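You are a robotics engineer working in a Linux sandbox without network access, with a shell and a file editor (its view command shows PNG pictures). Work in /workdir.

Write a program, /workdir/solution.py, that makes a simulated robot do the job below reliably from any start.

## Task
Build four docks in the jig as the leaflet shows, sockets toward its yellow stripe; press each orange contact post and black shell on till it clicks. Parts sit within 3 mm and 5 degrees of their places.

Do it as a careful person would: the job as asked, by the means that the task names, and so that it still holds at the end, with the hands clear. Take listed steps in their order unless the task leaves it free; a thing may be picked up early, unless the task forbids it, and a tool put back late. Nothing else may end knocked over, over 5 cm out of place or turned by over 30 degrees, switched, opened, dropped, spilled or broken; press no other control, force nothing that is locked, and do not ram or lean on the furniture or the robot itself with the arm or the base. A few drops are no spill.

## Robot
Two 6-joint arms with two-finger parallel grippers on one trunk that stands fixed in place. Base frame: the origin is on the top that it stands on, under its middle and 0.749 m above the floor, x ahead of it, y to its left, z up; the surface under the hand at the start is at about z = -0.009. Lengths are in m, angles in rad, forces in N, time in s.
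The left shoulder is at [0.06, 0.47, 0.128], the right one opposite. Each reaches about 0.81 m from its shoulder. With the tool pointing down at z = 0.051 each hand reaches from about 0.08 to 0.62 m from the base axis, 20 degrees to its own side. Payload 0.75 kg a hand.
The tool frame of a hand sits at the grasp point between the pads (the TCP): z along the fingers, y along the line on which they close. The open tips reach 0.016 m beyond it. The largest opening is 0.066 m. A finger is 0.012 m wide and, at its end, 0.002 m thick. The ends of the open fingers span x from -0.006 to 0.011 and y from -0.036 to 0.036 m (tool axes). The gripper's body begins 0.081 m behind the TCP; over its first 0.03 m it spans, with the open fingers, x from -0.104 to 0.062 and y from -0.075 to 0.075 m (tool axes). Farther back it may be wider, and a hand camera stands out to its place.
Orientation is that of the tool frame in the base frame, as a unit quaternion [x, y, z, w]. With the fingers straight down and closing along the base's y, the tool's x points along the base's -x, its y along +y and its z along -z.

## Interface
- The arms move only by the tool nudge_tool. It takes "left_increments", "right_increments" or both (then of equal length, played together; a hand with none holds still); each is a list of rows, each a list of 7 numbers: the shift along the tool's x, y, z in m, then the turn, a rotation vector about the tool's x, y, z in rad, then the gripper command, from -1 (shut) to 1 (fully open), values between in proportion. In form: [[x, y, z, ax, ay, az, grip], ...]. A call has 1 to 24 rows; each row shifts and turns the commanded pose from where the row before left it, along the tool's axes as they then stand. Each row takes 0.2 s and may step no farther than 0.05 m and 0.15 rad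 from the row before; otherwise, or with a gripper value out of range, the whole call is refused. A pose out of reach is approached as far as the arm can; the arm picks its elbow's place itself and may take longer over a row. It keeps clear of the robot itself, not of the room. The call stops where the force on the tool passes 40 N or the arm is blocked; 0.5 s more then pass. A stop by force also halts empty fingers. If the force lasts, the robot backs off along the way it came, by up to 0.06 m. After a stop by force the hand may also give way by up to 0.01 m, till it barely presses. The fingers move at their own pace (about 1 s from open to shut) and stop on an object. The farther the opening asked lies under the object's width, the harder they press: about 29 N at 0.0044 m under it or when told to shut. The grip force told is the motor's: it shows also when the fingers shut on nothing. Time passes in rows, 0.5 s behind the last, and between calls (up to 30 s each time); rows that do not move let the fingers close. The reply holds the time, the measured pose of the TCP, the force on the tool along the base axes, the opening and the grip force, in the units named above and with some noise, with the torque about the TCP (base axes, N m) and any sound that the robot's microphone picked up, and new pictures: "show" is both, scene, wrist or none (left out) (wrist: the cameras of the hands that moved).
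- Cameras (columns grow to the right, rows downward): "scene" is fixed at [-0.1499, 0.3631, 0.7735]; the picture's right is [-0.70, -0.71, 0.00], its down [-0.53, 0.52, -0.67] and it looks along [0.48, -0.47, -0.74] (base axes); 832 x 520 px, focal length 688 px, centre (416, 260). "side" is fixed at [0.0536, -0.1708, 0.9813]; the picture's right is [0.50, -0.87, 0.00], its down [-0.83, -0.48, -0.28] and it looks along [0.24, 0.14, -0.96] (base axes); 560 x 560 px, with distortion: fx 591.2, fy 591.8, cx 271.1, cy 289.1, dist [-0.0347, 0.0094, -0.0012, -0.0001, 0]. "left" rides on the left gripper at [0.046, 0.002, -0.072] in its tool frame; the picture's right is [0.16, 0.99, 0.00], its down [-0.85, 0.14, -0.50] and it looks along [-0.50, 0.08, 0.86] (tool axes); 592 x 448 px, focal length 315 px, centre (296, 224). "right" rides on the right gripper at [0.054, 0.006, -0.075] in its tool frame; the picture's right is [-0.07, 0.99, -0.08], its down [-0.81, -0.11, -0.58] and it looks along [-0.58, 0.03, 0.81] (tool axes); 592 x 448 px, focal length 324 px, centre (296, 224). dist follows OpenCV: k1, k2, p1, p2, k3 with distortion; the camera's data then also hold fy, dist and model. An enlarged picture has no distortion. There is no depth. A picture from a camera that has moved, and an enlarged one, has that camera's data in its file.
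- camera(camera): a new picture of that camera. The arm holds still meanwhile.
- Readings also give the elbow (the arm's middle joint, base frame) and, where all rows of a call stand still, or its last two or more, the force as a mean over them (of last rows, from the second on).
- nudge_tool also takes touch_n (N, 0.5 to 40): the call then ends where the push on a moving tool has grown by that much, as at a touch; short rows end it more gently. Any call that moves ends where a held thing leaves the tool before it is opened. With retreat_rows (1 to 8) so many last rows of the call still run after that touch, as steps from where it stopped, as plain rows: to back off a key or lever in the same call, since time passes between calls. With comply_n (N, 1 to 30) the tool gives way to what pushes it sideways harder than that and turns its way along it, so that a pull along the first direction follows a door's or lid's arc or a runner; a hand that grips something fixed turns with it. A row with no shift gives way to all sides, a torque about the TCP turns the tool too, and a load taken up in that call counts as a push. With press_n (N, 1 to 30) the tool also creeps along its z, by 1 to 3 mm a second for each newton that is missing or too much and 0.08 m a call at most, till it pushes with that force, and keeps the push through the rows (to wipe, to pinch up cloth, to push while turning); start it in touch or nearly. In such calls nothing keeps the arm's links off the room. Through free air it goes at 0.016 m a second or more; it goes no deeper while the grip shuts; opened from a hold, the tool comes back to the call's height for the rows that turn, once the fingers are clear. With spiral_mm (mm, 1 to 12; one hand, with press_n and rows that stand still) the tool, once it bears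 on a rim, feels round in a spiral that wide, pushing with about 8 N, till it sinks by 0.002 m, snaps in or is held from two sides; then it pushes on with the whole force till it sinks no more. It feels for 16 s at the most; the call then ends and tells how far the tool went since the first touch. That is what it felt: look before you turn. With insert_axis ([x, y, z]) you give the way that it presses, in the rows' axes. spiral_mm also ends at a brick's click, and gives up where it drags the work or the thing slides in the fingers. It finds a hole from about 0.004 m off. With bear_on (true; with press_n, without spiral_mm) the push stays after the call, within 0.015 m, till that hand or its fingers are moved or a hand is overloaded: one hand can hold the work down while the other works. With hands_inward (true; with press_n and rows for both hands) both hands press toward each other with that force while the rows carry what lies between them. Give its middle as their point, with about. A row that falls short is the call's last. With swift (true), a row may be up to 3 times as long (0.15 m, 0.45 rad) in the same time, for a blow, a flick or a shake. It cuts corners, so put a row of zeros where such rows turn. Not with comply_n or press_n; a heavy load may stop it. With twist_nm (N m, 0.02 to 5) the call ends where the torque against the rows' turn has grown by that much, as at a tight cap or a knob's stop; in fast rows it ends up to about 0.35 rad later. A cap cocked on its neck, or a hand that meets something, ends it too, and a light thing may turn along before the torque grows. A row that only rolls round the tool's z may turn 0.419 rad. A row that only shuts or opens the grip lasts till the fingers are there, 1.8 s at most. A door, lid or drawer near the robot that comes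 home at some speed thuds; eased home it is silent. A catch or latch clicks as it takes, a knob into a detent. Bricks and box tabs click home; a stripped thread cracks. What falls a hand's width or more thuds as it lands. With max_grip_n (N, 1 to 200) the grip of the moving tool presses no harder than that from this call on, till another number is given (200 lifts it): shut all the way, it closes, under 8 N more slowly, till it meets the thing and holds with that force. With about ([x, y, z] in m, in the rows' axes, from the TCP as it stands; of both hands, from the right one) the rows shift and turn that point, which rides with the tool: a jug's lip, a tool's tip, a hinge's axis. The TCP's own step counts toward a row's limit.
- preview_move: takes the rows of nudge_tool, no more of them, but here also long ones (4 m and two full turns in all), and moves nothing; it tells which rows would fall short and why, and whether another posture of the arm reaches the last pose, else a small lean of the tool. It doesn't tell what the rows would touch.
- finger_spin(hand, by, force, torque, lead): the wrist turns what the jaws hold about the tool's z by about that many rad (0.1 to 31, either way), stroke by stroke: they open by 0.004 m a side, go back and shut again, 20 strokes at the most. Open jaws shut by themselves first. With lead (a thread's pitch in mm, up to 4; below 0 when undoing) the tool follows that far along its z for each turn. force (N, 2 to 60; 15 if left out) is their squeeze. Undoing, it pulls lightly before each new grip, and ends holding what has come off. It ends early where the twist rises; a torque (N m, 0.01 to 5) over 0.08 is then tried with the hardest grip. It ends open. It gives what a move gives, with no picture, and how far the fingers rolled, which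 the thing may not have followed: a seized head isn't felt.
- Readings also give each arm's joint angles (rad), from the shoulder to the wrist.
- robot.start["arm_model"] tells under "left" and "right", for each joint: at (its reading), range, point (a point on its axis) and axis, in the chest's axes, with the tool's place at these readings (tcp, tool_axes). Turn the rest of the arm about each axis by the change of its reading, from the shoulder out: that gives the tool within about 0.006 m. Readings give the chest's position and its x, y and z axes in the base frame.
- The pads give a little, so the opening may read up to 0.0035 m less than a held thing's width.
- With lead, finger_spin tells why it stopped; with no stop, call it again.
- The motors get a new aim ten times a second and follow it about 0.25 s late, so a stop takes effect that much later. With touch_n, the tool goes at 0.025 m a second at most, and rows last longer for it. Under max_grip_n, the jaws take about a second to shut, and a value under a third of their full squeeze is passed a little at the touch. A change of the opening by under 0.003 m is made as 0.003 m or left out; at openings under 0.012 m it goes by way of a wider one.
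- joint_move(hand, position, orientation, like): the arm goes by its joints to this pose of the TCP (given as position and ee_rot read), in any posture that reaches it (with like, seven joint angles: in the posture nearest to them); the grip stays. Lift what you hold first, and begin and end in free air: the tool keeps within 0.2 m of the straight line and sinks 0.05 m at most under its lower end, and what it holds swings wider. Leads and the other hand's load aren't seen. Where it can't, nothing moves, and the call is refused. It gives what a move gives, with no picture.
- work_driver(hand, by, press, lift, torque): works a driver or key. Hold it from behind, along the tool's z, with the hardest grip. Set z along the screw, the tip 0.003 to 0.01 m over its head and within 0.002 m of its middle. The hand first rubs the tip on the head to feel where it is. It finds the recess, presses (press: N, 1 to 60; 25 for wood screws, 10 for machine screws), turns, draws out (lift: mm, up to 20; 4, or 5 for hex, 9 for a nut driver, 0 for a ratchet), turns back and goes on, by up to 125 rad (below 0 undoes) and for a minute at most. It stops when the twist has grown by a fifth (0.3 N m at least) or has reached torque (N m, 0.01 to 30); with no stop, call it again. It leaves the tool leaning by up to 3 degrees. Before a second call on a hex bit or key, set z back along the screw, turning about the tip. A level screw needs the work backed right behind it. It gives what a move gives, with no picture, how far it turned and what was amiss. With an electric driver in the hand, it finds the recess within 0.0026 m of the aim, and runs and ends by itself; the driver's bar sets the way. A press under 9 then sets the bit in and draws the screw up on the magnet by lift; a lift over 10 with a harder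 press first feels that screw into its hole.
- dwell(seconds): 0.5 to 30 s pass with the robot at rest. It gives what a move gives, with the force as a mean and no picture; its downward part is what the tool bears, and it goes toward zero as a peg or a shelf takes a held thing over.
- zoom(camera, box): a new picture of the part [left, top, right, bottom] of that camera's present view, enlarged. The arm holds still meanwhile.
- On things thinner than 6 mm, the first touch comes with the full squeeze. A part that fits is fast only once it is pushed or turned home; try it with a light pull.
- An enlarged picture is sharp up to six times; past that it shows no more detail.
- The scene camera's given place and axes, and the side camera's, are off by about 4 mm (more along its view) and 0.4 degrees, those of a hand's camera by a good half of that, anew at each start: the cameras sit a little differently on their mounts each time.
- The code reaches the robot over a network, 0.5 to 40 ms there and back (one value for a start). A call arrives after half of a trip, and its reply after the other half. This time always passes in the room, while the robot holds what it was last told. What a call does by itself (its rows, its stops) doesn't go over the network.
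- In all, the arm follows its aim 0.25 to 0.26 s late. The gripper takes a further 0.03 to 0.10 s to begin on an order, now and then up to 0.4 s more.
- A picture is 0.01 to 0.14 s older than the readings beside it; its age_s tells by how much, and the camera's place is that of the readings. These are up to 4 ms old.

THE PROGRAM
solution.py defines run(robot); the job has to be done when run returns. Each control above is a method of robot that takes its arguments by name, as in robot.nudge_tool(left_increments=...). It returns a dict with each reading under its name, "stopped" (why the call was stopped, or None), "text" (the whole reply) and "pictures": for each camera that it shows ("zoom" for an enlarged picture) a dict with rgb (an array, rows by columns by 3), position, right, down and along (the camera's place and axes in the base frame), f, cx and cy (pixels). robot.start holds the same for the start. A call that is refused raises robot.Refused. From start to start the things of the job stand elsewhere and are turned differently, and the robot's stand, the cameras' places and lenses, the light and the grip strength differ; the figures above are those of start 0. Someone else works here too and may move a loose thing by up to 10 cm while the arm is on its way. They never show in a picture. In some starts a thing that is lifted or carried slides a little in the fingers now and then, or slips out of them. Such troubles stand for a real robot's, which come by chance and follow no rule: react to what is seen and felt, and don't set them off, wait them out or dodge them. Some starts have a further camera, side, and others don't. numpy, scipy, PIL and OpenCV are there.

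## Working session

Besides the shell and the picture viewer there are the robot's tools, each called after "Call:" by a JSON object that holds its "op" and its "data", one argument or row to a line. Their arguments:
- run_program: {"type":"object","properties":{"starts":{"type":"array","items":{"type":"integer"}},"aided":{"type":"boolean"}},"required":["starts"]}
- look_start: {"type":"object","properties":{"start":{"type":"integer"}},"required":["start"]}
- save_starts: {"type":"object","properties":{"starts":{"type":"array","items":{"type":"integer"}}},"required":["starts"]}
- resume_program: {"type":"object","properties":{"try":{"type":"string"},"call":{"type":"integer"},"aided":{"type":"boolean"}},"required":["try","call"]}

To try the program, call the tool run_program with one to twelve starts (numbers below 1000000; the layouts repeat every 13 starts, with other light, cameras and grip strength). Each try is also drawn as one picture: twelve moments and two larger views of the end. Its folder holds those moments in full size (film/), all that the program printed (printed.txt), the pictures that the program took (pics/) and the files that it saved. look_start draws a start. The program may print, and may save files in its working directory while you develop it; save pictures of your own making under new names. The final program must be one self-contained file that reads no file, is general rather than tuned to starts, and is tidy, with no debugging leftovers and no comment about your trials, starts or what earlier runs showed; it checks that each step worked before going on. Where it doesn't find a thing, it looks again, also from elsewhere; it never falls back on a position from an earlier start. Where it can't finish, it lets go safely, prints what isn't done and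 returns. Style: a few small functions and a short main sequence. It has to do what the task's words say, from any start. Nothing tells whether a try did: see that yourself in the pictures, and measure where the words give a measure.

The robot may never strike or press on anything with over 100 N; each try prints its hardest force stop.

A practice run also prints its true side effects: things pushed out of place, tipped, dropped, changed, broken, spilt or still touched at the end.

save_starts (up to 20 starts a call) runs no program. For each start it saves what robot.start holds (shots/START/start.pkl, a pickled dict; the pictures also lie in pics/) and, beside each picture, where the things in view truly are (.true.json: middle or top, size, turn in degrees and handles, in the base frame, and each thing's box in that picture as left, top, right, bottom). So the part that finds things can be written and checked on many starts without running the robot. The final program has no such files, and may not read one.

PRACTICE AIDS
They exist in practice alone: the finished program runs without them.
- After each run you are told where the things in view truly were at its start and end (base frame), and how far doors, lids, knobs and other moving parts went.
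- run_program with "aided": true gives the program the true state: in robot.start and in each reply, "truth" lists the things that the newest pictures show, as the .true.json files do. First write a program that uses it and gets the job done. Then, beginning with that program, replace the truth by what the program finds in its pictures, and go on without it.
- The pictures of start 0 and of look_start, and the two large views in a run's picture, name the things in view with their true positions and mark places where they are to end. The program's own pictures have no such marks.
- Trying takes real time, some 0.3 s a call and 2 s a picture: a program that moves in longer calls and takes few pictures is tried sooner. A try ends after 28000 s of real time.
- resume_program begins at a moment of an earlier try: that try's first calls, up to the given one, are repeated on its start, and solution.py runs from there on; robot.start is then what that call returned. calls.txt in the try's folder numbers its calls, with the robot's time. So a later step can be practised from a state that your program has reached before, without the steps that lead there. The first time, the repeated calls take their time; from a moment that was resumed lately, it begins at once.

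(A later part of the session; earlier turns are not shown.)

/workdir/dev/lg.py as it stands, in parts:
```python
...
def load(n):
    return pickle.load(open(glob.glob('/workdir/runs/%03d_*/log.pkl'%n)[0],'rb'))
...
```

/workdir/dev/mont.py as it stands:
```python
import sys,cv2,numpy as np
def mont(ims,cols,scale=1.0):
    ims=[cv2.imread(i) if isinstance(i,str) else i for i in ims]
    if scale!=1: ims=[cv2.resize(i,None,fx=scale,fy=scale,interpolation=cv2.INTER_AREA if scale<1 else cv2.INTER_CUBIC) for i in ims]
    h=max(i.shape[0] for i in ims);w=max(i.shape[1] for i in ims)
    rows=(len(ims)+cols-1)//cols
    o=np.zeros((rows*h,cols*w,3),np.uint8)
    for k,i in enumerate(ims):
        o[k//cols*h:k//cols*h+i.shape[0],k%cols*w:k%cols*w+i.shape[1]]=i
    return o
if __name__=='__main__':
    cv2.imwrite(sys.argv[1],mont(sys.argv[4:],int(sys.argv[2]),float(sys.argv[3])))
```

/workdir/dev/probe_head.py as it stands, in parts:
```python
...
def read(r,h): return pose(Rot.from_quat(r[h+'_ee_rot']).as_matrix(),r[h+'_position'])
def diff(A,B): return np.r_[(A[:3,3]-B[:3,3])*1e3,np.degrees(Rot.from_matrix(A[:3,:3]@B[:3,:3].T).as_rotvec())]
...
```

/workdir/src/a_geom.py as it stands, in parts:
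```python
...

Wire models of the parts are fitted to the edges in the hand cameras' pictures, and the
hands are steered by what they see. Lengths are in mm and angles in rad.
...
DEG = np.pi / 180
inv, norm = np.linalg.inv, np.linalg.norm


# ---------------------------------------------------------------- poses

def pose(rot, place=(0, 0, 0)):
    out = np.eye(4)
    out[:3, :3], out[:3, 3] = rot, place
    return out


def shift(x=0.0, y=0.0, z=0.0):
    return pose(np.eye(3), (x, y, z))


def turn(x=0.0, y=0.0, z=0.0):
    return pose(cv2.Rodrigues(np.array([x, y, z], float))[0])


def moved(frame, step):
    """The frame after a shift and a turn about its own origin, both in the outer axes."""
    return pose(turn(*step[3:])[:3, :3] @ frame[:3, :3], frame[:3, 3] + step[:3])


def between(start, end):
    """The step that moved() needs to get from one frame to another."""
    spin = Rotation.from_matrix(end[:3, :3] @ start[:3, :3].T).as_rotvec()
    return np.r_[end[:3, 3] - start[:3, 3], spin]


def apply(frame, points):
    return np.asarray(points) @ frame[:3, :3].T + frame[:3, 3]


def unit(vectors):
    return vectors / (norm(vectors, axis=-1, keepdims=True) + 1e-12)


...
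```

View /tmp/a.png

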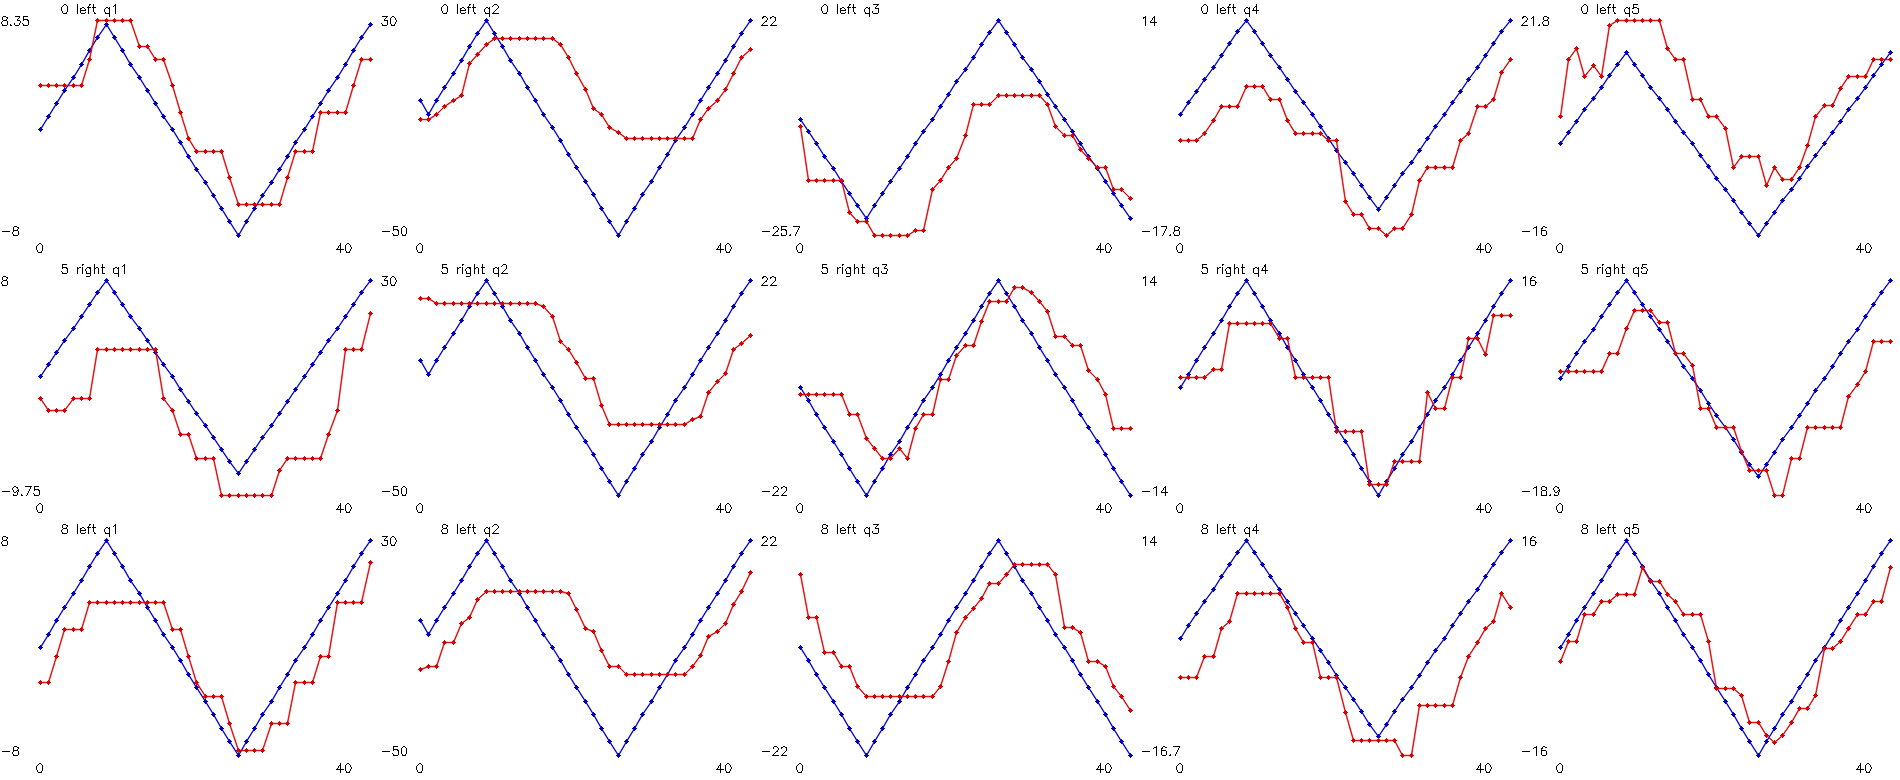

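```bash
cd /workdir; cat > src/b_shapes.py <<'E'


# ---------------------------------------------------------------- wire models

def outline(half_x, half_y, z, radius=0.0, x=0.0, y=0.0, slope=0.0):
    """The corners of a rectangle with rounded corners, anticlockwise."""
    arc = np.linspace(0, np.pi / 2, 4 if radius else 1)
    signs = [(1, 1), (-1, 1), (-1, -1), (1, -1)]
    points = np.concatenate([np.c_[x + sx * (half_x - radius) + radius * np.cos(arc + k * np.pi / 2),
                                   y + sy * (half_y - radius) + radius * np.sin(arc + k * np.pi / 2)]
                             for k, (sx, sy) in enumerate(signs)])
    return np.c_[points, z + slope * points[:, 1]]


def circle(radius, z, x=0.0, y=0.0):
    arc = np.linspace(0, 2 * np.pi, 24 if radius > 5 else 16, endpoint=False)
    return np.c_[x + radius * np.cos(arc), y + radius * np.sin(arc), np.full_like(arc, z)]


def box(half_x, half_y, low, high, radius=0.0, x=0.0, y=0.0):
    return [outline(half_x, half_y, z, radius, x, y) for z in (low, high)]


def edges_of(loops):
    """Each edge of a stack of loops: its two ends and the normals of the faces beside it."""
    caps = [unit(np.cross(loop, np.roll(loop, -1, 0)).sum(0)) * np.ones_like(loop) for loop in loops[[0, -1]]]
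    onward = np.roll(loops, -1, 1)
    if len(loops) == 1:
        return np.stack([loops[0], onward[0], *caps], 1)
    sides = unit(np.cross(onward[1:] - loops[:-1], loops[1:] - onward[:-1]))
    faces = np.concatenate([[-caps[0]], sides, [caps[1]]])
    level = np.stack([loops, onward, faces[:-1], faces[1:]], 2)
    upright = np.stack([loops[:-1], loops[1:], np.roll(sides, 1, 1), sides], 2)
    return np.concatenate([level, upright]).reshape(-1, 4, 3)


class Shape:
    """Convex solids (stacks of loops) and marks (single loops), sampled along their edges."""

    def __init__(self, pieces, scale=1.0, step=1.0, creases=True):
        pieces = [np.array(piece) * scale for piece in pieces]
        self.corners = np.concatenate([piece.reshape(-1, 3) for piece in pieces])
        self.middle = (self.corners.min(0) + self.corners.max(0)) / 2
        self.radius = norm(self.corners - self.middle, axis=1).max()
        self.solids = [np.unique(ConvexHull(piece.reshape(-1, 3)).equations.round(5), axis=0)
                       for piece in pieces if len(piece) > 1]
        edges = np.concatenate([edges_of(piece) for piece in pieces])
        length = norm(edges[:, 1] - edges[:, 0], axis=1) / step / scale
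        counts = np.maximum(1, length.round().astype(int))
        along = np.concatenate([(np.arange(count) + 0.5) / count for count in counts])[:, None]
        first, second, *self.faces = np.repeat(edges, counts, 0).transpose(1, 0, 2)
        self.points, self.ways = first + along * (second - first), unit(second - first)
        self.weights = np.repeat(length / counts, counts)
        bend = (self.faces[0] * self.faces[1]).sum(1)
        self.sharp = ((bend < 0.6) & creases) | (self.faces[0] == self.faces[1]).all(1)

    def hides(self, eye, points, margin):
        """Which of the points the shape, grown by the margin, hides from the eye."""
        hidden = np.zeros(len(points), bool)
        for planes in self.solids:
            near, far = (place @ planes[:, :3].T + planes[:, 3] - margin for place in (eye, points))
            share = near / (near - far + 1e-12)
            enters = np.where(near > 0, np.where(far >= 0, 2, share), 0).max(1)
            hidden |= enters < np.where((near <= 0) & (far > 0), share, 1).min(1)
        return hidden

    def showing(self, eye):
        """The samples that show as edges from the eye."""
        one, other = ((unit(eye - self.points) * face).sum(1) for face in self.faces)
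        chosen = np.flatnonzero(((one > 0) != (other > 0)) | (self.sharp & (np.minimum(one, other) > 0.15)))
        return chosen[~self.hides(eye, self.points[chosen], -0.03)]

    def distance(self, points):
        """About how far each of the points lies outside the shape."""
        return np.min([(points @ planes[:, :3].T + planes[:, 3]).max(-1) for planes in self.solids], 0)


def finger_shape(width):
    """The fingers in the hand's frame: origin between their tips, z toward the wrist, y across."""
    return Shape([[outline(4.98, 0.84, 0, 0, 0, side * (width / 2 + 0.77)),
                   outline(15.8, 7.63, 39.24, 0, 3.02, side * (width / 2 + 11.33))] for side in (1, -1)], creases=False)


def jig_shape(scale):
    lugs = [box(2.56, 5.0, 0, 2, 0, nest + x, y) for nest in NESTS for x in (-23.83, 23.83) for y in (-20.35, 20.35)]
    lugs += [box(11.17, 2.57, 0, 2, 0, nest, y) for nest in NESTS for y in (-34.3, 34.3)]
    return Shape([box(145.4, 48.4, -11.4, 0, 0, 0, 1.5), [outline(141.6, 5.35, 0.05, 0, 0, 44.6)], *lugs], scale, 2.0)


def plate_shape(scale):
    pegs = [[circle(2.08, 2.5, 0, 10.55), circle(2.08, 16.5, 0, 10.55), circle(0.94, 18.8, 0, 10.55)],
            [circle(1.73, 2.5, 8.6, -22.38), circle(1.73, 9.15, 8.6, -22.38), circle(0.94, 12.05, 8.6, -22.38)]]
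    pairs = [piece for side in (1, -1) for piece in (box(0.95, 18.8, 2.5, 8.2, 0, side * 16.96),
                                                     box(11.27, 1.77, 2.5, 4.63, 0, 0, side * 20.05),
                                                     box(2.8, 0.37, 2.5, 6.6, 0, -9.5, side * 28.25))]
    return Shape([box(20.5, 31, 0, 2.5, 4.6), [outline(9.47, 2.57, 2.55, 0, 2.86, 25.68)], *pegs, *pairs], scale)


def board_shape(scale):
    marks = [outline(5.0, 3.08, 9.8, 0, 0, -8.41), circle(2.78, 1.45, 0, 10.52), circle(2.47, 1.45, 8.61, -22.32)]
    marks += [circle(0.97, 1.45, x, y) for x, y in ((11.94, 23.26), (-11.94, 23.26), (-11.94, -23.26), (11.94, -16.03))]
    return Shape([box(14.11, 26, 0, 1.4), box(7.53, 5.64, 1.4, 9.77, 0, 0, -8.41), box(3.61, 2.84, 1.4, 4.08, 0, 0, 24.86),
                  box(2.83, 2.38, 1.4, 2.36, 0, -2.88, -20.31), *[[mark] for mark in marks]], scale, 0.8)


def ring_shape(scale):
    return Shape([[circle(9.05, 0), circle(9.05, 7.6)], [circle(2.64, 7.65)], [circle(2.64, -0.05)[::-1]]], scale, 0.6)


def post_shape(scale):
    pins = [[circle(0.5, z, x) for z in (25.9, 32)] for x in (-3.07, 3.07)]
    return Shape([box(6.55, 4.15, 7.2, 25.9), box(4.62, 2.7, 0, 7.2), *pins], scale, 0.5)


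def shell_shape(scale):
    walls = [outline(20.75, 31.25, 0, 3.5), outline(20.8, 31.3, 3, 3.5), outline(15.37, 28.6, 35.6, 3.45, 0.5, 0, 0.16),
             outline(14.56, 27.78, 37.6, 3.15, 0.5, 0, 0.16)]
    return Shape([walls, [outline(4.9, 1.93, 37.7, 0, 0.9, -8.23, 0.16)], [outline(7.5, 9.66, 37.7, 1.5, 2.95, 12.6, 0.16)]], scale)
E
cat > src/c_view.py <<'E'


# ---------------------------------------------------------------- pictures

class View:
    """A picture, the pose of the camera that took it, and the things known to be in its way."""

    def __init__(self, picture, camera, cover):
        self.rgb, self.camera, self.cover = picture["rgb"], camera, cover
        self.focal, self.centre = picture["f"], np.array([picture["cx"], picture["cy"]]) - 0.5
        self.size = np.array(self.rgb.shape[1::-1])
        self.tones = cv2.GaussianBlur(np.float32(255 * (self.rgb / 255) ** 0.7), (0, 0), 0.7)
        self.grain = max(1.0, 2.5 * np.median(norm(np.diff(self.tones[::4], axis=1), axis=2)) / 1.73)

    def pixels(self, points):
        local = apply(inv(self.camera), points)
        return local[..., :2] / np.maximum(local[..., 2:], 1) * self.focal + self.centre

    def on_level(self, pixel, height):
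        ray = self.camera[:3, :3] @ np.r_[pixel - self.centre, self.focal]
        return self.camera[:3, 3] + ray * (height - self.camera[2, 3]) / ray[2]

    def per_mm(self, point):
        return self.focal / max(apply(inv(self.camera), point)[2], 30)

    def edges(self, shape, frame, cover):
        """The shape's edge samples that are in sight: places, pixels, normals and weights."""
        eye = self.camera[:3, 3]
        chosen = shape.showing(apply(inv(frame), eye))
        points = apply(frame, shape.points[chosen])
        pixels = self.pixels(points)
        seen = ((pixels > 3) & (pixels < self.size - 4)).all(1)
        for other, place in [*self.cover, *cover]:
            seen &= ~other.hides(apply(inv(place), eye), apply(inv(place), points), 0.4)
        along = unit(self.pixels(points + 0.1 * shape.ways[chosen] @ frame[:3, :3].T) - pixels)
        return points[seen], pixels[seen], along[seen, ::-1] * (1, -1), shape.weights[chosen][seen]

    def steps(self, pixels, normals, reach):
        """The strongest steps in tone along each normal: their offsets and how much each counts."""
        offsets = np.arange(-reach - 1.5, reach + 1.6, 0.5)
        lines = np.float32(pixels[:, None] + offsets[:, None] * normals[:, None])
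        aside = np.float32(normals[:, None, ::-1] * (1, -1))
        tones = sum(cv2.remap(self.tones, lines + by * aside, None, cv2.INTER_CUBIC, borderMode=cv2.BORDER_REPLICATE)
                    for by in (-1.5, 0, 1.5)) / 3
        slope = norm(tones[:, 2:] - tones[:, :-2], axis=2) / 1.73
        before, here, after = slope[:, :-2], slope[:, 1:-1], slope[:, 2:]
        strength = np.where((here > before) & (here >= after), here, 0)
        offsets = offsets[2:-2] + np.clip((before - after) / np.minimum(before - 2 * here + after, -1e-6), -1, 1) / 4
        best = np.argsort(-strength, 1)[:, :4]
        offsets, strength = (np.take_along_axis(values, best, 1) for values in (offsets, strength))
        clear = strength ** 3 / (strength ** 3 + self.grain ** 3)
        return offsets, clear * np.sqrt(strength / (strength[:, :1] + 1e-6))

    def fit(self, shape, guess, reach, doubt, cover=()):
        """The pose near the guess at which the shape's edges lie on the picture's, and the share that do.

        Edges are sought within reach (mm); doubt says how far off each of the guess's six values may be.
        """
        frame, prior = guess, np.diag(np.asarray(doubt, float) ** -2)
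        per_mm = self.per_mm(apply(guess, shape.middle))
        finest = max(3.0, 0.4 * per_mm)
        for radius in np.geomspace(max(reach * per_mm, finest), finest, 4):
            points, pixels, normals, weights = self.edges(shape, frame, cover)
            if len(points) < 15:
                return guess, 0.0
            offsets, counts = self.steps(pixels, normals, radius)
            local = apply(inv(self.camera), points)
            pull = np.c_[normals, -(normals * local[:, :2]).sum(1) / local[:, 2]] * self.focal / local[:, 2:]
            pull = pull @ self.camera[:3, :3].T
            rates, step, back = np.c_[pull, np.cross(points - frame[:3, 3], pull)], np.zeros(6), between(frame, guess)
            for spread in np.geomspace(radius / 2, radius / 5, 6):
                likely = counts * np.exp(-0.5 * ((offsets - (rates @ step)[:, None]) / spread) ** 2)
                weighted = rates.T * weights / (likely.sum(1) + 0.25) / (2 * spread) ** 2
                step = np.linalg.solve((weighted * likely.sum(1)) @ rates + prior,
                                       weighted @ (likely * offsets).sum(1) + prior @ back)
            frame = moved(frame, step)
        near = counts * (abs(offsets - (rates @ step)[:, None]) < 0.5 * finest)
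        return frame, np.average(np.minimum(1, 1.5 * near.max(1)), weights=weights)

    def search(self, shape, guesses, reach, cover=()):
        """The guesses, each slid level by up to reach (mm) to where it matches best, the best first."""
        per_mm = self.per_mm(apply(guesses[0], shape.middle))
        cell = max(1.0, per_mm * min(0.6, shape.radius / 35))
        small = cv2.resize(self.tones, None, fx=1 / cell, fy=1 / cell, interpolation=cv2.INTER_AREA)
        slope = (cv2.Sobel(small, -1, 1, 0) + 1j * cv2.Sobel(small, -1, 0, 1)) / 8
        field = (slope ** 2).mean(2) / ((abs(slope) ** 2).mean(2) + (1.5 * self.grain) ** 2)
        span = int(reach * per_mm / cell) + 1
        field = np.pad(cv2.GaussianBlur(np.dstack([field.real, field.imag]), (0, 0), 0.8), ((span,) * 2, (span,) * 2, (0, 0)))
        windows = np.lib.stride_tricks.sliding_window_view(field, (2 * span + 1,) * 2, (0, 1))
        found = []
        for guess in guesses:
            _, pixels, normals, weights = (values[::2] for values in self.edges(shape, guess, cover))
            columns, rows = np.minimum((pixels + 0.5) / cell, np.array(small.shape[1::-1]) - 1).astype(int).T
            wanted = np.c_[normals[:, 0] ** 2 - normals[:, 1] ** 2, 2 * normals.prod(1)] * weights[:, None]
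            match = np.tensordot(np.float32(wanted), windows[rows, columns], 2) / (weights.sum() + 10)
            best = np.array(np.unravel_index(match.argmax(), match.shape))[::-1]
            middle = apply(guess, shape.middle)
            slide = self.on_level(self.pixels(middle) + (best - span) * cell, middle[2]) - middle
            found.append((-match.max(), len(found), shift(*slide) @ guess))
        return [frame for _, _, frame in sorted(found)]

    def find(self, shape, guesses, reach, doubt, cover=(), tries=3):
        """The best fit that starts from any of the guesses."""
        starts = self.search(shape, guesses, reach, cover)[:tries]
        return max((self.fit(shape, start, 1.5, doubt, cover) for start in starts), key=lambda fitted: fitted[1])

    def from_above(self, places):
        """The colours at these places, and whether each is in sight, clear of the fingers."""
        pixels = self.pixels(places)
        first, second = self.pixels(apply(self.cover[0][1], [[-7, -30, 0], [-7, 30, 0]]))
        limit = first[1] + (pixels[..., 0] - first[0]) * (second - first)[1] / (second - first)[0]
        seen = ((pixels > 0) & (pixels < self.size - 1)).all(-1) & (pixels[..., 1] < limit)
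        return np.float32(cv2.remap(self.rgb, np.float32(pixels), None, cv2.INTER_LINEAR)), seen


def coloured(rgb, colour):
    """Where a picture has this colour; its values are shares of the tray's grey."""
    red, green, blue = np.moveaxis(rgb, -1, 0)
    return {"yellow": (np.minimum(red, green) > 1.35 * blue) & (green > 0.68 * red) & (red > 0.85 * green) & (red > 0.7),
            "green": (green > 1.3 * red) & (green > 1.2 * blue) & (green > 0.4),
            "orange": (red > 1.55 * green) & (red > 1.55 * blue) & (red > 0.6),
            "black": rgb.max(-1) < 0.55}[colour]


def level_grid(low, high, height):
    """Places on a level, a millimetre apart, as rows along x."""
    x, y = np.meshgrid(np.arange(low[0], high[0]), np.arange(low[1], high[1]))
    return np.dstack([x, y, np.full(x.shape, float(height))])
E
python - <<'E'
import re
s=open('/workdir/src/a_geom.py').read()
s=s.replace("inv, norm = np.linalg.inv, np.linalg.norm\n","inv, norm = np.linalg.inv, np.linalg.norm\n\nNESTS = (-105, -35, 35, 105)   # along the jig, from its middle\n")
open('/workdir/src/a_geom.py','w').write(s)
E
cat > dev/t1.py <<'E'
import pickle,sys,glob,time
sys.path.insert(0,'/workdir/dev')
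from mont import mont
for f in sorted(glob.glob('/workdir/src/[abc]_*.py')): exec(open(f).read())
ims=[]
for n in range(0,20):
    s=pickle.load(open(f'/workdir/shots/{n}/start.pkl','rb'))
    for h in ('left','right'):
        rgb=s['pictures'][h]['rgb'][:170];g=np.median(rgb[30:120,150:450].reshape(-1,3),0);r=rgb/g
        o=np.clip(r*90,0,255).astype('uint8')[...,::-1].copy()
        for c,v in (('yellow',(0,255,255)),('green',(0,255,0)),('orange',(0,0,255)),('black',(255,0,255))): o[coloured(r,c)]=v
        cv2.putText(o,'%d %s %s %.1f'%(n,h,g,View(s['pictures'][h],np.eye(4),[]).grain),(3,165),0,.5,(255,255,255));ims.append(o)
cv2.imwrite('/tmp/a.png',mont(ims,4,.8))
for f in (jig_shape,plate_shape,board_shape,ring_shape,post_shape,shell_shape,finger_shape):
    t=time.time();S=f(1.);t1=time.time();k=S.showing(np.array([0,-50,150.]));print(f.__name__,len(S.points),len(k),t1-t,time.time()-t1)
E
python dev/t1.py
```

```text
jig_shape 2146 1388 0.008962869644165039 0.005394697189331055
plate_shape 1684 732 0.0043048858642578125 0.0014395713806152344
board_shape 848 553 0.0024633407592773438 0.0004868507385253906
ring_shape 568 178 0.0011138916015625 0.00015616416931152344
post_shape 940 306 0.0018358230590820312 0.00043487548828125
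shell_shape 1464 431 0.001621246337890625 0.0004889965057373047
finger_shape 578 191 0.0009212493896484375 0.000209808349609375
```

View /tmp/a.png

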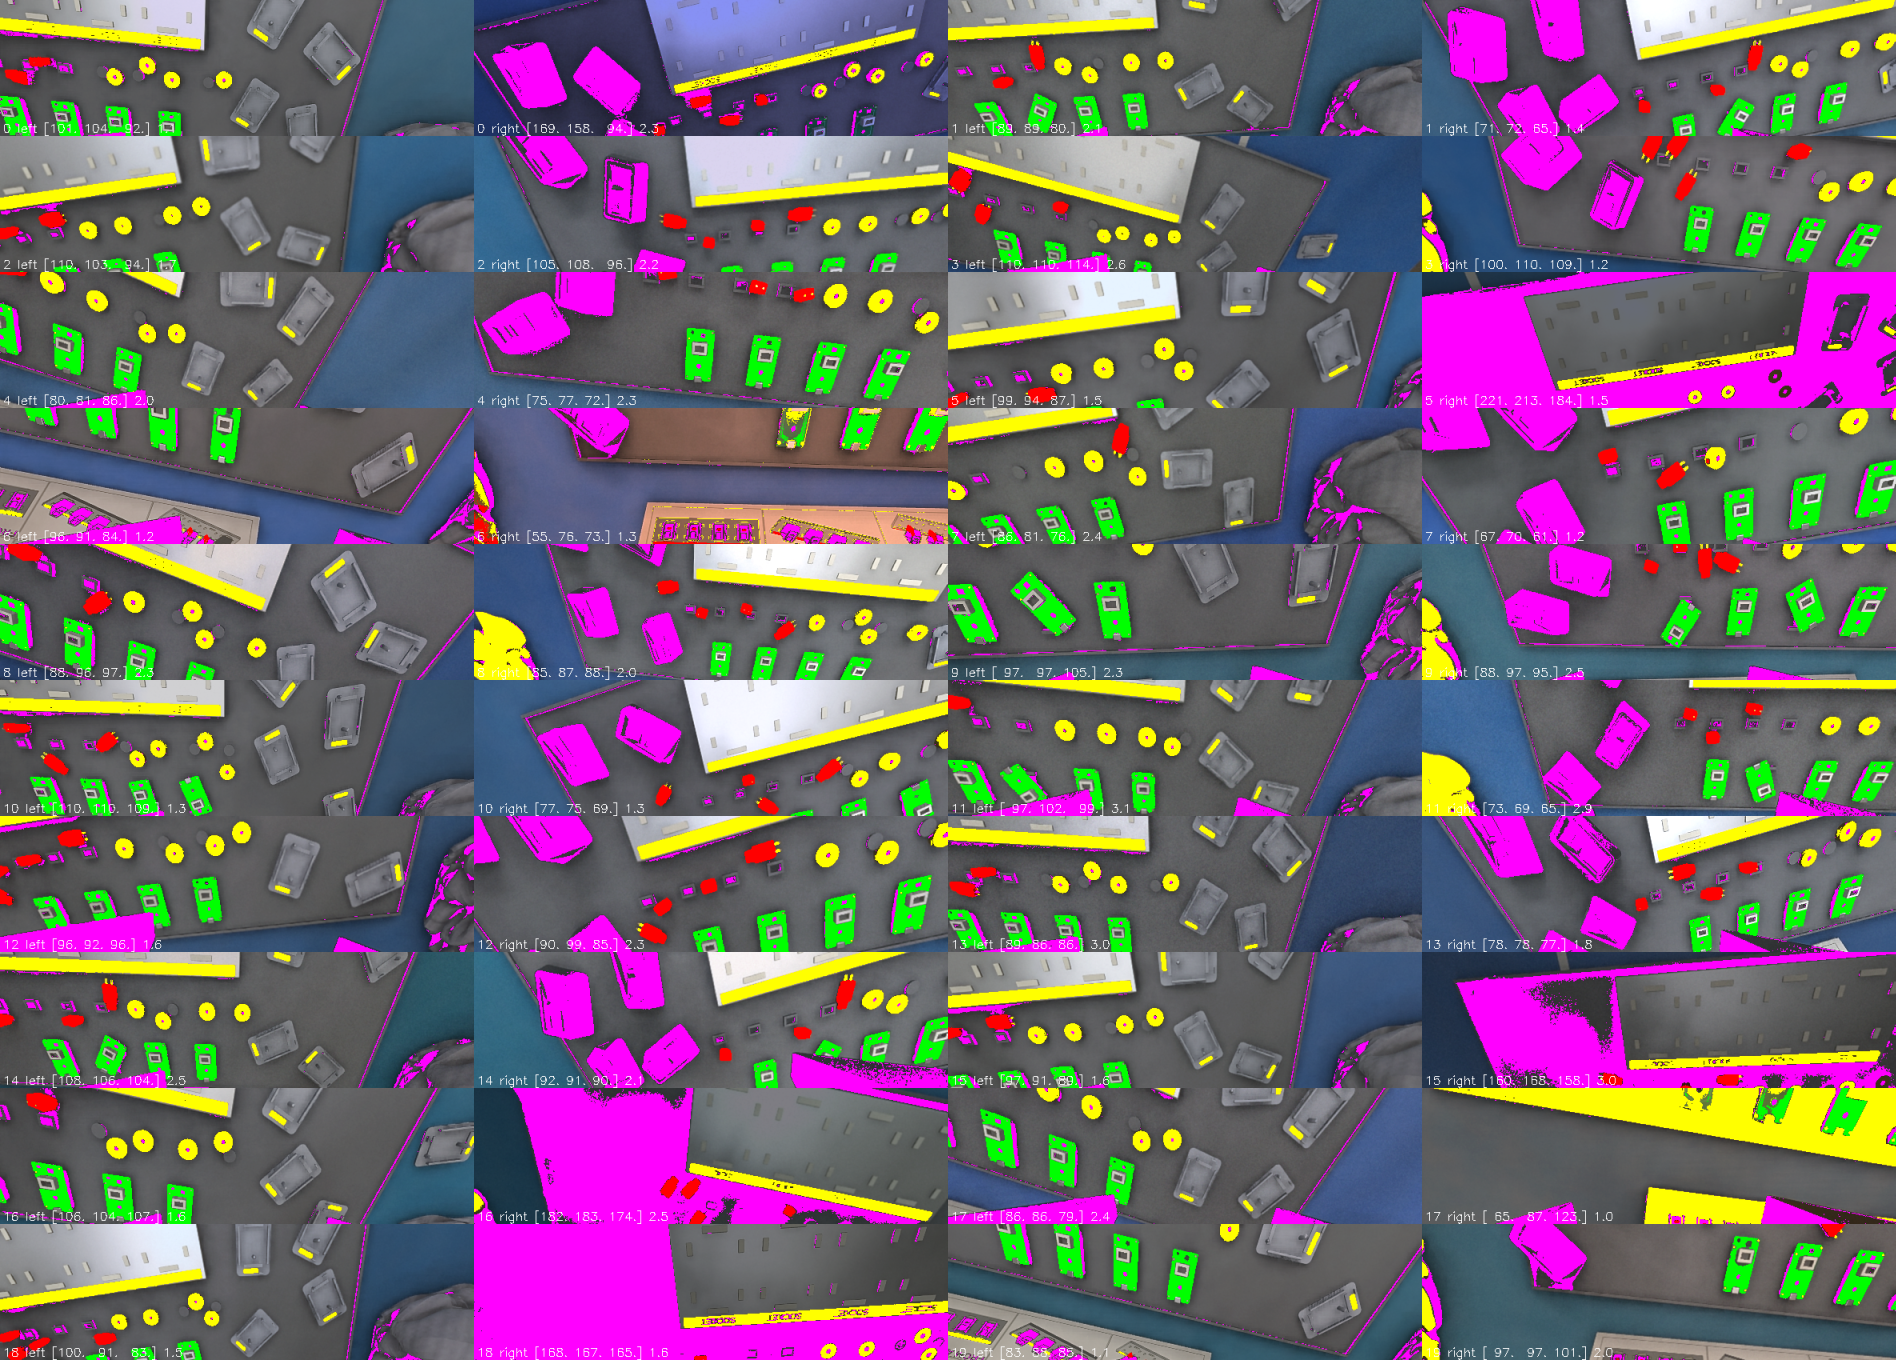

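```bash
cd /workdir; cat > src/d_arm.py <<'E'


# ---------------------------------------------------------------- arms

TIPS = pose(np.diag([-1, 1, -1]), (4.48, 0, 15.24))   # the hand's frame in the robot's tool frame
JOINTS = [0, 1, 3, 4, 5, 6]                           # the readings that are real joints
JOINT_SETS = sorted((np.flatnonzero(used) for used in itertools.product((0, 1), repeat=6) if any(used)),
                    key=lambda used: np.array([5, 4, 5, 1, 1, 1])[used].sum())   # the finest movers first


class Trouble(Exception):
    """A step did not go as planned."""


def angle_about(axis, start, end):
    return np.arctan2(np.linalg.det([axis, start, end]), start @ end - (start @ axis) * (end @ axis))


class Chain:
    """The links and joints of an arm as the robot describes them, in the base frame."""

    def __init__(self, model, chest):
        self.at, self.limits, points, axes = (np.array(model[key])[JOINTS] for key in ("at", "range", "point", "axis"))
        self.points, self.axes = (points + chest) * 1e3, unit(axes)
        self.home = frame_from(model["tool_axes"], np.add(model["tcp"], chest)) @ TIPS

    def links(self, angles):
        frames = [np.eye(4)]
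        for axis, point, change in zip(self.axes, self.points, angles - self.at):
            rot = cv2.Rodrigues(axis * change)[0]
            frames.append(frames[-1] @ pose(rot, point - rot @ point))
        return frames

    def hand(self, angles):
        return self.links(angles)[-1] @ self.home

    def levers(self, angles):
        """How fast each joint lifts the hand's weight, in m per rad."""
        frames = self.links(angles)
        weight = apply(frames[-1] @ self.home, (20, 0, 135))
        return np.array([np.linalg.det([(frame[:3, :3] @ axis)[:2], (weight - apply(frame, point))[:2]])
                         for frame, axis, point in zip(frames, self.axes, self.points)]) / 1e3

    def angles(self, hand):
        """The elbow-up joint angles for a pose of the hand, or None if it is too far."""
        def spun(joint, change):
            return cv2.Rodrigues(self.axes[joint] * change)[0]
        motion, axes = hand @ inv(self.home), self.axes
        upper, lower = self.points[2] - self.points[1], self.points[4] - self.points[2]
        wrist = apply(motion, self.points[4]) - self.points[1]
        bend = (wrist @ wrist - upper @ upper - lower @ lower) / (2 * norm(upper) * norm(lower))
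        if abs(bend) > 1:
            return None
        waist = angle_about(axes[0], upper + lower, wrist)
        elbow = np.arccos(bend) - angle_about(axes[2], upper, lower)
        shoulder = angle_about(axes[1], upper + spun(2, elbow) @ lower, spun(0, -waist) @ wrist)
        rest = (spun(0, waist) @ spun(1, shoulder) @ spun(2, elbow)).T @ motion[:3, :3]
        pitch = np.arccos(np.clip(axes[3] @ rest @ axes[5], -1, 1)) - self.at[4]
        roll = angle_about(axes[3], spun(4, pitch) @ axes[5], rest @ axes[5])
        twist = angle_about(axes[5], axes[4], (spun(3, roll) @ spun(4, pitch)).T @ rest @ axes[4])
        return (self.at + (waist, shoulder, elbow, roll, pitch, twist) + np.pi) % (2 * np.pi) - np.pi


class Arm:
    """An arm with its camera. Once it is calibrated, its poses are in the jig's frame."""

    def __init__(self, robot, name):
        self.robot, self.name, self.side = robot, name, 1 if name == "left" else -1
        self.chain = Chain(robot.start["arm_model"][name], (0, 0, robot.start["chest position"][2]))
        self.lens = robot.start["pictures"][name]
        self.mount = inv(self.chain.home) @ frame_from([self.lens[key] for key in ("right", "down", "along")],
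                                                       self.lens["position"])
        self.base, self.offsets, self.sag = np.eye(4), np.zeros(6), np.zeros(6)
        self.grey = np.full(3, 90.0)
        self.lag = np.array([0, 28, 0, 0, 0, 0]) / 1e3            # the middle of each joint's dead band
        self.friction = np.array([2.7, 20, 7.5, 3, 4.5, 3]) / 1e3  # and half its width
        self.opening, self.aim = 66.0, None
        self.read(robot.start)

    def read(self, reply):
        """Takes in the readings; the tool's position is read more finely than the joints."""
        self.reply, self.width = reply, reply[self.name + "_width"] * 1e3
        angles = np.array(reply[self.name + "_joint angles"])[JOINTS]
        place, *nudged = ((self.chain.hand(angles + step) @ inv(TIPS))[:3, 3] for step in np.eye(7, 6, -1) / 1e3)
        rates, miss = nudged - place, np.array(reply[self.name + "_position"]) * 1e3 - place
        self.angles = angles + rates @ np.linalg.solve(rates.T @ rates + 0.02 * np.eye(3), miss) / 1e3
        self.hand = self.hand_at(self.angles)

    def bend(self, angles):
        return self.offsets + self.sag * self.chain.levers(angles)

    def hand_at(self, angles):
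        return self.base @ self.chain.hand(angles + self.bend(angles))

    def angles_for(self, hand, margin=0.0):
        """The joint readings at which the hand truly has this pose, or None if it is out of reach."""
        angles = self.chain.angles(inv(self.base) @ hand)
        if angles is None:
            return None
        angles = angles - self.bend(angles - self.offsets)
        room = np.r_[angles - self.chain.limits[:, 0], self.chain.limits[:, 1] - angles, angles[2] - 0.15, angles[4] - 0.3]
        return angles if room.min() > 0.04 + margin else None

    def reaches(self, *hands):
        return all(self.angles_for(hand, 0.08) is not None for hand in hands)

    def jump(self, hand):
        """Goes through free air to a pose in the base frame, which also makes the motors' aim known."""
        tool, self.aim = hand @ inv(TIPS), self.chain.angles(hand)
        self.read(self.robot.joint_move(hand=self.name, position=(tool[:3, 3] / 1e3).tolist(),
                                        orientation=Rotation.from_matrix(tool[:3, :3]).as_quat().tolist(),
                                        like=np.insert(self.aim, 2, 0).tolist()))

    def play(self, aims, **options):
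        """Gives the motors these aims, a row each."""
        tools = [self.chain.hand(aim) @ inv(TIPS) for aim in (self.aim, *aims)]
        steps = [between(np.eye(4), inv(last) @ tool) for last, tool in zip(tools, tools[1:])]
        rows = [np.r_[step[:3] / 1e3, step[3:], self.opening / 33 - 1].tolist() for step in steps]
        self.aim = None
        for first in range(0, len(rows), 24):
            self.read(self.robot.nudge_tool(**{self.name + "_increments": rows[first:first + 24]}, **options))
            if self.reply["stopped"] or "out of reach" in self.reply["text"]:
                raise Trouble(f"the {self.name} arm stopped: {self.reply['stopped'] or 'out of reach'}")
        self.aim = aims[-1]

    def aim_for(self, angles, ways):
        """The aim that brings the joints to these angles when they come moving these ways."""
        droop = np.array([0, 0.075, 0, 0, 0, 0]) * self.chain.levers(angles)
        return angles + self.lag + droop + ways * self.friction

    def follow(self, path, learn=True):
        """Leads the joints along a path against their friction, and learns from where they end."""
        start, steps = self.angles, np.diff([self.angles, *path], axis=0)
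        ways = np.clip(steps / 1e-4, -1, 1)
        aims = [self.aim_for(start, 0.7 * ways[0]), *map(self.aim_for, path, ways)]
        self.play([*aims, aims[-1]])
        if learn:
            miss = np.clip(path[-1] - self.angles, -0.008, 0.008) * abs(ways[-1])
            stuck = (abs(self.angles - start) < 7e-4) & (miss * ways[-1] > 0)
            miss += 1e-3 * ways[-1] * stuck
            self.lag += 0.5 * miss
            self.friction += 0.1 * miss * ways[-1]

    def line(self, start, goal, pace):
        """Joint angles along a straight way to the goal, at pace mm a row and slower at both ends."""
        end, here = self.angles_for(goal), self.hand_at(start)[:3, 3]
        if end is None:
            raise Trouble(f"a pose is out of the {self.name} arm's reach")
        rows = max(norm(goal[:3, 3] - here) / pace, abs(end - start).sum() / 0.1)
        path = []
        for share in (1 - np.cos(np.linspace(0, np.pi, int(1.6 * rows) + 3)[1:])) / 2:
            angles = start + share * (end - start)
            straight = self.angles_for(pose(self.hand_at(angles)[:3, :3], here + share * (goal[:3, 3] - here)), -0.03)
            path.append((angles, straight))
        return [pair[all(straight is not None for _, straight in path)] for pair in path]

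    def go(self, *goals, pace=30.0):
        path = [self.angles]
        for goal in goals:
            path += self.line(path[-1], goal, pace)
        self.follow(path[1:])

    def rates(self, point):
        """How each joint moves a frame that rides with the hand."""
        return np.transpose([between(self.hand @ point, self.hand_at(self.angles + step) @ point) * 1e3
                             for step in np.eye(6) / 1e3])

    def settle(self, goal, slack, point=np.eye(4)):
        """Nudges as few and as fine joints as will do, till a frame in the hand is within slack of its goal."""
        for _ in range(14):
            miss = between(self.hand @ point, goal @ point) / slack
            if abs(miss).max() < 1:
                break
            rates, step = self.rates(point) / np.array(slack)[:, None], np.zeros(6)
            for joints in JOINT_SETS:
                change = np.linalg.lstsq(rates[:, joints], miss)[0]
                if abs(rates[:, joints] @ change - miss).max() < 0.8:
                    break
            step[joints] = change
            self.follow([self.angles + step * min(1, 0.04 / abs(step).max())])

    def view_of(self, picture):
        return View(picture, self.hand @ self.mount, [(finger_shape(self.width), self.hand)])

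    def look(self, points=None, margin=0.0):
        """A new picture, enlarged on these points and so many mm around them."""
        if points is None:
            return self.view_of(self.robot.camera(camera=self.name)["pictures"][self.name])
        whole = self.view_of(self.lens)
        pixels, rim = whole.pixels(points), margin * whole.per_mm(np.mean(points, 0))
        low, high = np.clip([pixels.min(0) - rim, pixels.max(0) + rim], 0, whole.size)
        half = whole.size * max(1 / 6, *((high - low) / whole.size)) / 2
        middle = np.clip((low + high) / 2, half, whole.size - half)
        frame = np.r_[middle - half, middle + half].round().astype(int).tolist()
        return self.view_of(self.robot.zoom(camera=self.name, box=frame)["pictures"]["zoom"])

    def face(self, target, distance, yaw=0.0, tilt=(0.0, 0.0)):
        """Brings a place into the clear part of the picture, leaning the hand as far as its reach needs."""
        sight = apply(self.mount, distance * np.array([0, -np.sin(23 * DEG), np.cos(23 * DEG)]))
        across = unit(np.cross(target - apply(self.base, self.chain.points[1]), (0, 0, 1)))
        for lean in np.arange(0, 60, 5) * DEG:
            hand = shift(*target) @ turn(*across * lean) @ turn(*tilt) @ turn(z=np.pi / 2 + yaw) @ shift(*-sight)
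            if self.reaches(hand):
                return self.go(hand)
        raise Trouble(f"the {self.name} camera cannot get a view")

    def rest(self):
        """The pose, in the base frame, in which the hand is out of the way."""
        return shift(260, self.side * 430, 190)
E
cat >> src/a_geom.py <<'E'


def frame_from(axes, place):
    """A pose from the robot's figures: three axes, and a place in m."""
    return pose(Rotation.from_matrix(np.transpose(axes)).as_matrix(), np.array(place) * 1e3)
E
cat > src/e_calib.py <<'E'


# ---------------------------------------------------------------- calibration

JIG_VIEWS = [(260, 0, 0, 0), (220, 0, 18, 0), (240, 30, -10, 18), (180, 0, -15, 0), (240, -30, 8, 0),
             (320, 0, 5, 25), (170, 25, 10, 25), (190, -15, 0, -12)]   # distance, then yaw and two tilts in degrees


def jig_by_stripe(view):
    """A first guess of the jig's pose from its long yellow stripe, if the whole of it shows."""
    places = level_grid((50, -350), (520, 350), 5)
    rgb, seen = view.from_above(places)
    yellow = cv2.morphologyEx(np.uint8(coloured(rgb / 90, "yellow") & (rgb[..., 1] > 1.6 * rgb[..., 2]) & seen),
                              cv2.MORPH_CLOSE, np.ones((3, 3)))
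    inside = cv2.erode(np.uint8(seen), np.ones((5, 5))) > 0
    count, labels = cv2.connectedComponents(yellow)
    for label in range(1, count):
        points = places[labels == label]
        middle, spread = points.mean(0), points - points.mean(0)
        if len(points) > 1200 and inside[labels == label].all() and 220 < np.ptp(points[:, 1]) < 360:
            slope = spread[:, 0] @ spread[:, 1] / (spread[:, 1] @ spread[:, 1])
            return shift(*middle) @ turn(z=-np.pi / 2 - np.arctan(slope)) @ shift(y=-44.6)
    return None


def find_jig(arm):
    """Sweeps the camera over the table till it sees the jig; gives the jig's pose in the camera's frame."""
    jig = jig_shape(1.0)
    for ahead, yaw in itertools.product((230, 160, 300), (0, 15 * DEG, -15 * DEG)):
        arm.go(shift(ahead, arm.side * 110, 270) @ turn(x=-arm.side * 12 * DEG) @ turn(z=yaw))
        view = arm.look()
        guess = jig_by_stripe(view)
        if guess is not None:
            stripe = guess @ shift(y=44.6)
            guesses = [shift(*(stripe - view.camera)[:3, 3] * farther) @ stripe @ turn(x, y) @ shift(y=-44.6)
                       for farther in np.arange(-0.12, 0.13, 0.02) for x in (-0.07, 0, 0.07) for y in (-0.07, 0, 0.07)]
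            found, score = max((view.fit(jig, start, 6, (20, 20, 20, 0.2, 0.2, 0.2))
                                for start in view.search(jig, guesses, 15)[:3]), key=lambda fitted: fitted[1])
            if score > 0.5:
                return inv(view.camera) @ found
    raise Trouble("the jig was not found")


def solve_arms(sightings):
    """Fits the kit's scale, and each arm's place and joint errors, to its sightings of the jig."""
    def misses(values):
        out = [[(values[0] - 1) / 0.04]]
        for (arm, seen), own in zip(sightings.items(), values[1:].reshape(-1, 15)):
            arm.base, arm.offsets, arm.sag = turn(z=own[3]) @ shift(*own[:3] * 100), np.r_[0, own[4:9]], own[9:]
            out += [own[4:9] / 0.05, own[9:] / 0.03]
            for angles, jig in seen:
                out.append(between(np.eye(4), arm.hand_at(angles) @ arm.mount @ pose(jig[:3, :3], jig[:3, 3] * values[0]))
                           / (0.4, 0.4, 0.4, 0.005, 0.002, 0.002))
        return np.concatenate(out)
    first = np.r_[1, np.tile(np.r_[-2.5, 0, 0, np.pi / 2, np.zeros(11)], len(sightings))]
    best = least_squares(misses, least_squares(misses, first, ftol=1e-3).x, loss="soft_l1", ftol=1e-4).x
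    misses(best)
    return best[0]


def sight_jig(arm):
    """Looks at the jig, and at the fingers, from many sides; gives the joint angles and the jig's pose each time."""
    jig, given, mounts = find_jig(arm), arm.mount, []
    seen = [(arm.angles, jig)]
    for distance, yaw, pitch, roll in JIG_VIEWS:
        scale = solve_arms({arm: seen})
        arm.face(np.array([-arm.side * 40, 0, 0]), distance, arm.side * yaw * DEG, (pitch * DEG, -arm.side * roll * DEG))
        view = arm.look()
        jig, score = view.find(jig_shape(scale), [turn(z=by * DEG) for by in (0, -1, 1, -2, 2)], 20, (10, 10, 10, 0.1, 0.1, 0.1), tries=1)
        jig, score = view.fit(jig_shape(scale), jig, 4, (10, 10, 10, 0.1, 0.1, 0.1))
        if score > 0.5:
            jig = inv(view.camera) @ jig
            seen.append((arm.angles, pose(jig[:3, :3], jig[:3, 3] / scale)))
        fingers, _ = view.cover.pop()
        hand, _ = view.fit(fingers, view.camera @ inv(given), 5, (3, 3, 3, 0.003, 0.003, 0.003))
        mounts.append(between(given, inv(hand) @ view.camera))
        arm.mount = moved(given, np.median(mounts, 0))
    arm.go(arm.base @ arm.rest())
    return seen


def calibrate(arms):
    """Ties both arms to the jig's frame; gives the scale of the kit."""
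    for arm in arms:
        arm.jump(arm.rest())
    scale = solve_arms({arm: sight_jig(arm) for arm in arms})
    for arm in arms:
        arm.read(arm.reply)
    return scale
E
cat > dev/rec.py <<'E'


# ================================================================ DEV
import pickle, time, traceback
np.set_printoptions(precision=2, suppress=True, linewidth=220)
class Recorder:
    def __init__(s, robot):
        s.robot = robot; s.start = robot.start; s.Refused = robot.Refused; s.log = []; s.real = 0
    def __getattr__(s, name):
        def call(**kw):
            t = time.time()
            try: r = getattr(s.robot, name)(**kw)
            except s.Refused as e:
                note('REFUSED', name, e); s.log.append((name, kw, dict(refused=str(e)))); raise
            s.real += time.time() - t
            k = dict(r); k['pictures'] = {c: {a: b for a, b in p.items() if a != 'rgb'} for c, p in r.get('pictures', {}).items()}
            s.log.append((name, kw, k)); return r
        return call
REC = None; NOTES = None; DATA = []
def note(*a):
    print('[%d]' % len(REC.log), *[('%.2f' % x) if isinstance(x, (float, np.floating)) else x for x in a], file=NOTES, flush=True)
def pp(T):
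    return '(%.1f %.1f %.1f | %.1f %.1f %.1f)' % (*T[:3, 3], *Rotation.from_matrix(T[:3, :3]).as_euler('xyz', degrees=True))
def dd(d): return np.r_[d[:3], d[3:] / DEG]
_follow = Arm.follow
def follow(s, path, *a, **k):
    q0, lag, fr = s.angles, s.lag.copy(), s.friction.copy()
    _follow(s, path, *a, **k)
    DATA.append(dict(k='follow', n=len(REC.log), h=s.name, q0=q0, goal=path[-1], prev=([q0] + list(path))[-2], q=s.angles, aim=s.aim, lag=lag, fr=fr, rows=len(path), lev=s.chain.levers(s.angles)))
Arm.follow = follow
_main = globals().get('run')
def run(robot):
    global REC, NOTES
    REC = Recorder(robot); NOTES = NOTES or open('notes.txt', 'w'); t = time.time()
    try: (globals().get('main') or _main)(REC)
    except Exception: print(traceback.format_exc()[-1500:])
    finally:
        if not hasattr(robot, 'replay'): pickle.dump(dict(start=robot.start, log=REC.log, data=DATA), open('rec.pkl', 'wb'))
        print('calls', len(REC.log), 'real %.0f in robot %.0f cpu %.0f' % (time.time() - t, REC.real, time.process_time()))
E
cat > dev/m1.py <<'E'
def main(robot):
    arms=[Arm(robot,n) for n in('left','right')]
    _s=solve_arms
    def sa(S):
        r=_s(S)
        if len(S)==2:
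            DATA.append(dict(k='sight',S={a.name:(a.mount,v) for a,v in S.items()}))
            for a,v in S.items():
                E=np.array([dd(between(np.eye(4),a.hand_at(q)@a.mount@pose(j[:3,:3],j[:3,3]*r))) for q,j in v]);print(a.name,len(v),'rms',E.std(0),'off',a.offsets*1e3,'sag',a.sag*1e3)
        note('scale',r*100);return r
    globals()['solve_arms']=sa
    sc=calibrate(arms);print('scale %.4f'%sc,[pp(inv(a.base)) for a in arms])
    rng=np.random.default_rng(0)
    for a in arms:
        for y in(170,50,-70):
            a.face(np.array([-a.side*220,y,-11]),330);v=a.look();DATA.append(dict(k='survey',n=len(REC.log),cam=v.camera,hand=a.hand))
        out=[]
        for i in range(8):
            G=shift(-a.side*rng.choice([35,105,0]),rng.uniform(-10,100),70)@turn(z=np.pi/2)
            a.go(shift(z=30)@G);a.go(G,pace=5);e0=between(a.hand,G);n=len(REC.log);a.settle(G,(.15,.15,.7,.015,.015,.015));e=between(a.hand,G);n=len(REC.log)-n
            q=a.angles+[0,.007,0,0,0,0];G2=a.hand_at(q);a.follow([q]);note('go',dd(e0),'n',n,dd(e),'arc',dd(between(a.hand,G2)));out.append(n);a.go(shift(z=30)@G)
        print(a.name,out,'lag',a.lag*1e3,'fr',a.friction*1e3)
        a.go(a.base@a.rest())
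E
cat > dev/build.sh <<'E'
#!/bin/bash
# usage: build.sh [dev files...]
cd /workdir; cat src/*.py > solution.py
for f in "$@"; do cat dev/$f.py >> solution.py; done
python -c "import ast;ast.parse(open('/workdir/solution.py').read())"; wc -l solution.py
E
chmod +x dev/build.sh; dev/build.sh rec m1
cat > dev/t2.py <<'E'
import pickle,time
exec(open('/workdir/solution.py').read())
class R: pass
r=R();r.start=pickle.load(open('/workdir/shots/3/start.pkl','rb'))
for h in('left','right'):
    a=Arm(r,h);print(a.angles-a.chain.at,pp(a.hand),pp(a.mount))
    q=np.array([.5,.3,1.2,.4,1.3,-2]);t=time.time();print((a.chain.angles(a.chain.hand(q))-q)*1e3,a.chain.levers(q),a.angles_for(a.rest()),time.time()-t)
    for ah in(230,160,300): print(a.angles_for(shift(ah, a.side * 110, 270) @ turn(x=-a.side * 12 * DEG)))
E
python dev/t2.py
```

```text
671 solution.py
[ 0.  0.  0.  0. -0. -0.] (269.5 96.0 261.4 | 0.6 0.3 -0.2) (-41.1 -4.3 84.2 | 143.4 -1.8 95.6)
[-0.11  0.62 -1.05 -0.01  0.44  0.07] [ 0.   -0.46 -0.32  0.04 -0.02  0.01] [ 0.19 -0.5   2.12  0.    1.52  0.19] 0.0007302761077880859
[1.07 0.02 1.37 0.1  1.57 1.07]
[ 1.25 -0.08  1.49  0.07  1.53  1.25]
[0.91 0.16 1.19 0.13 1.62 0.93]
[-0.  0.  0.  0.  0.  0.] (366.4 -192.9 197.9 | -0.6 0.6 -0.0) (-47.6 8.0 87.3 | 144.5 1.2 84.3)
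[-0.06 -0.02  0.05  0.02  0.   -0.07] [ 0.   -0.46 -0.32  0.04 -0.02  0.01] [ 0.19 -0.5   2.12  0.    1.52  0.19] 0.0005948543548583984
[1.07 0.02 1.37 0.1  1.57 1.07]
[ 1.25 -0.08  1.49  0.07  1.53  1.25]
[0.91 0.16 1.19 0.13 1.62 0.93]
```

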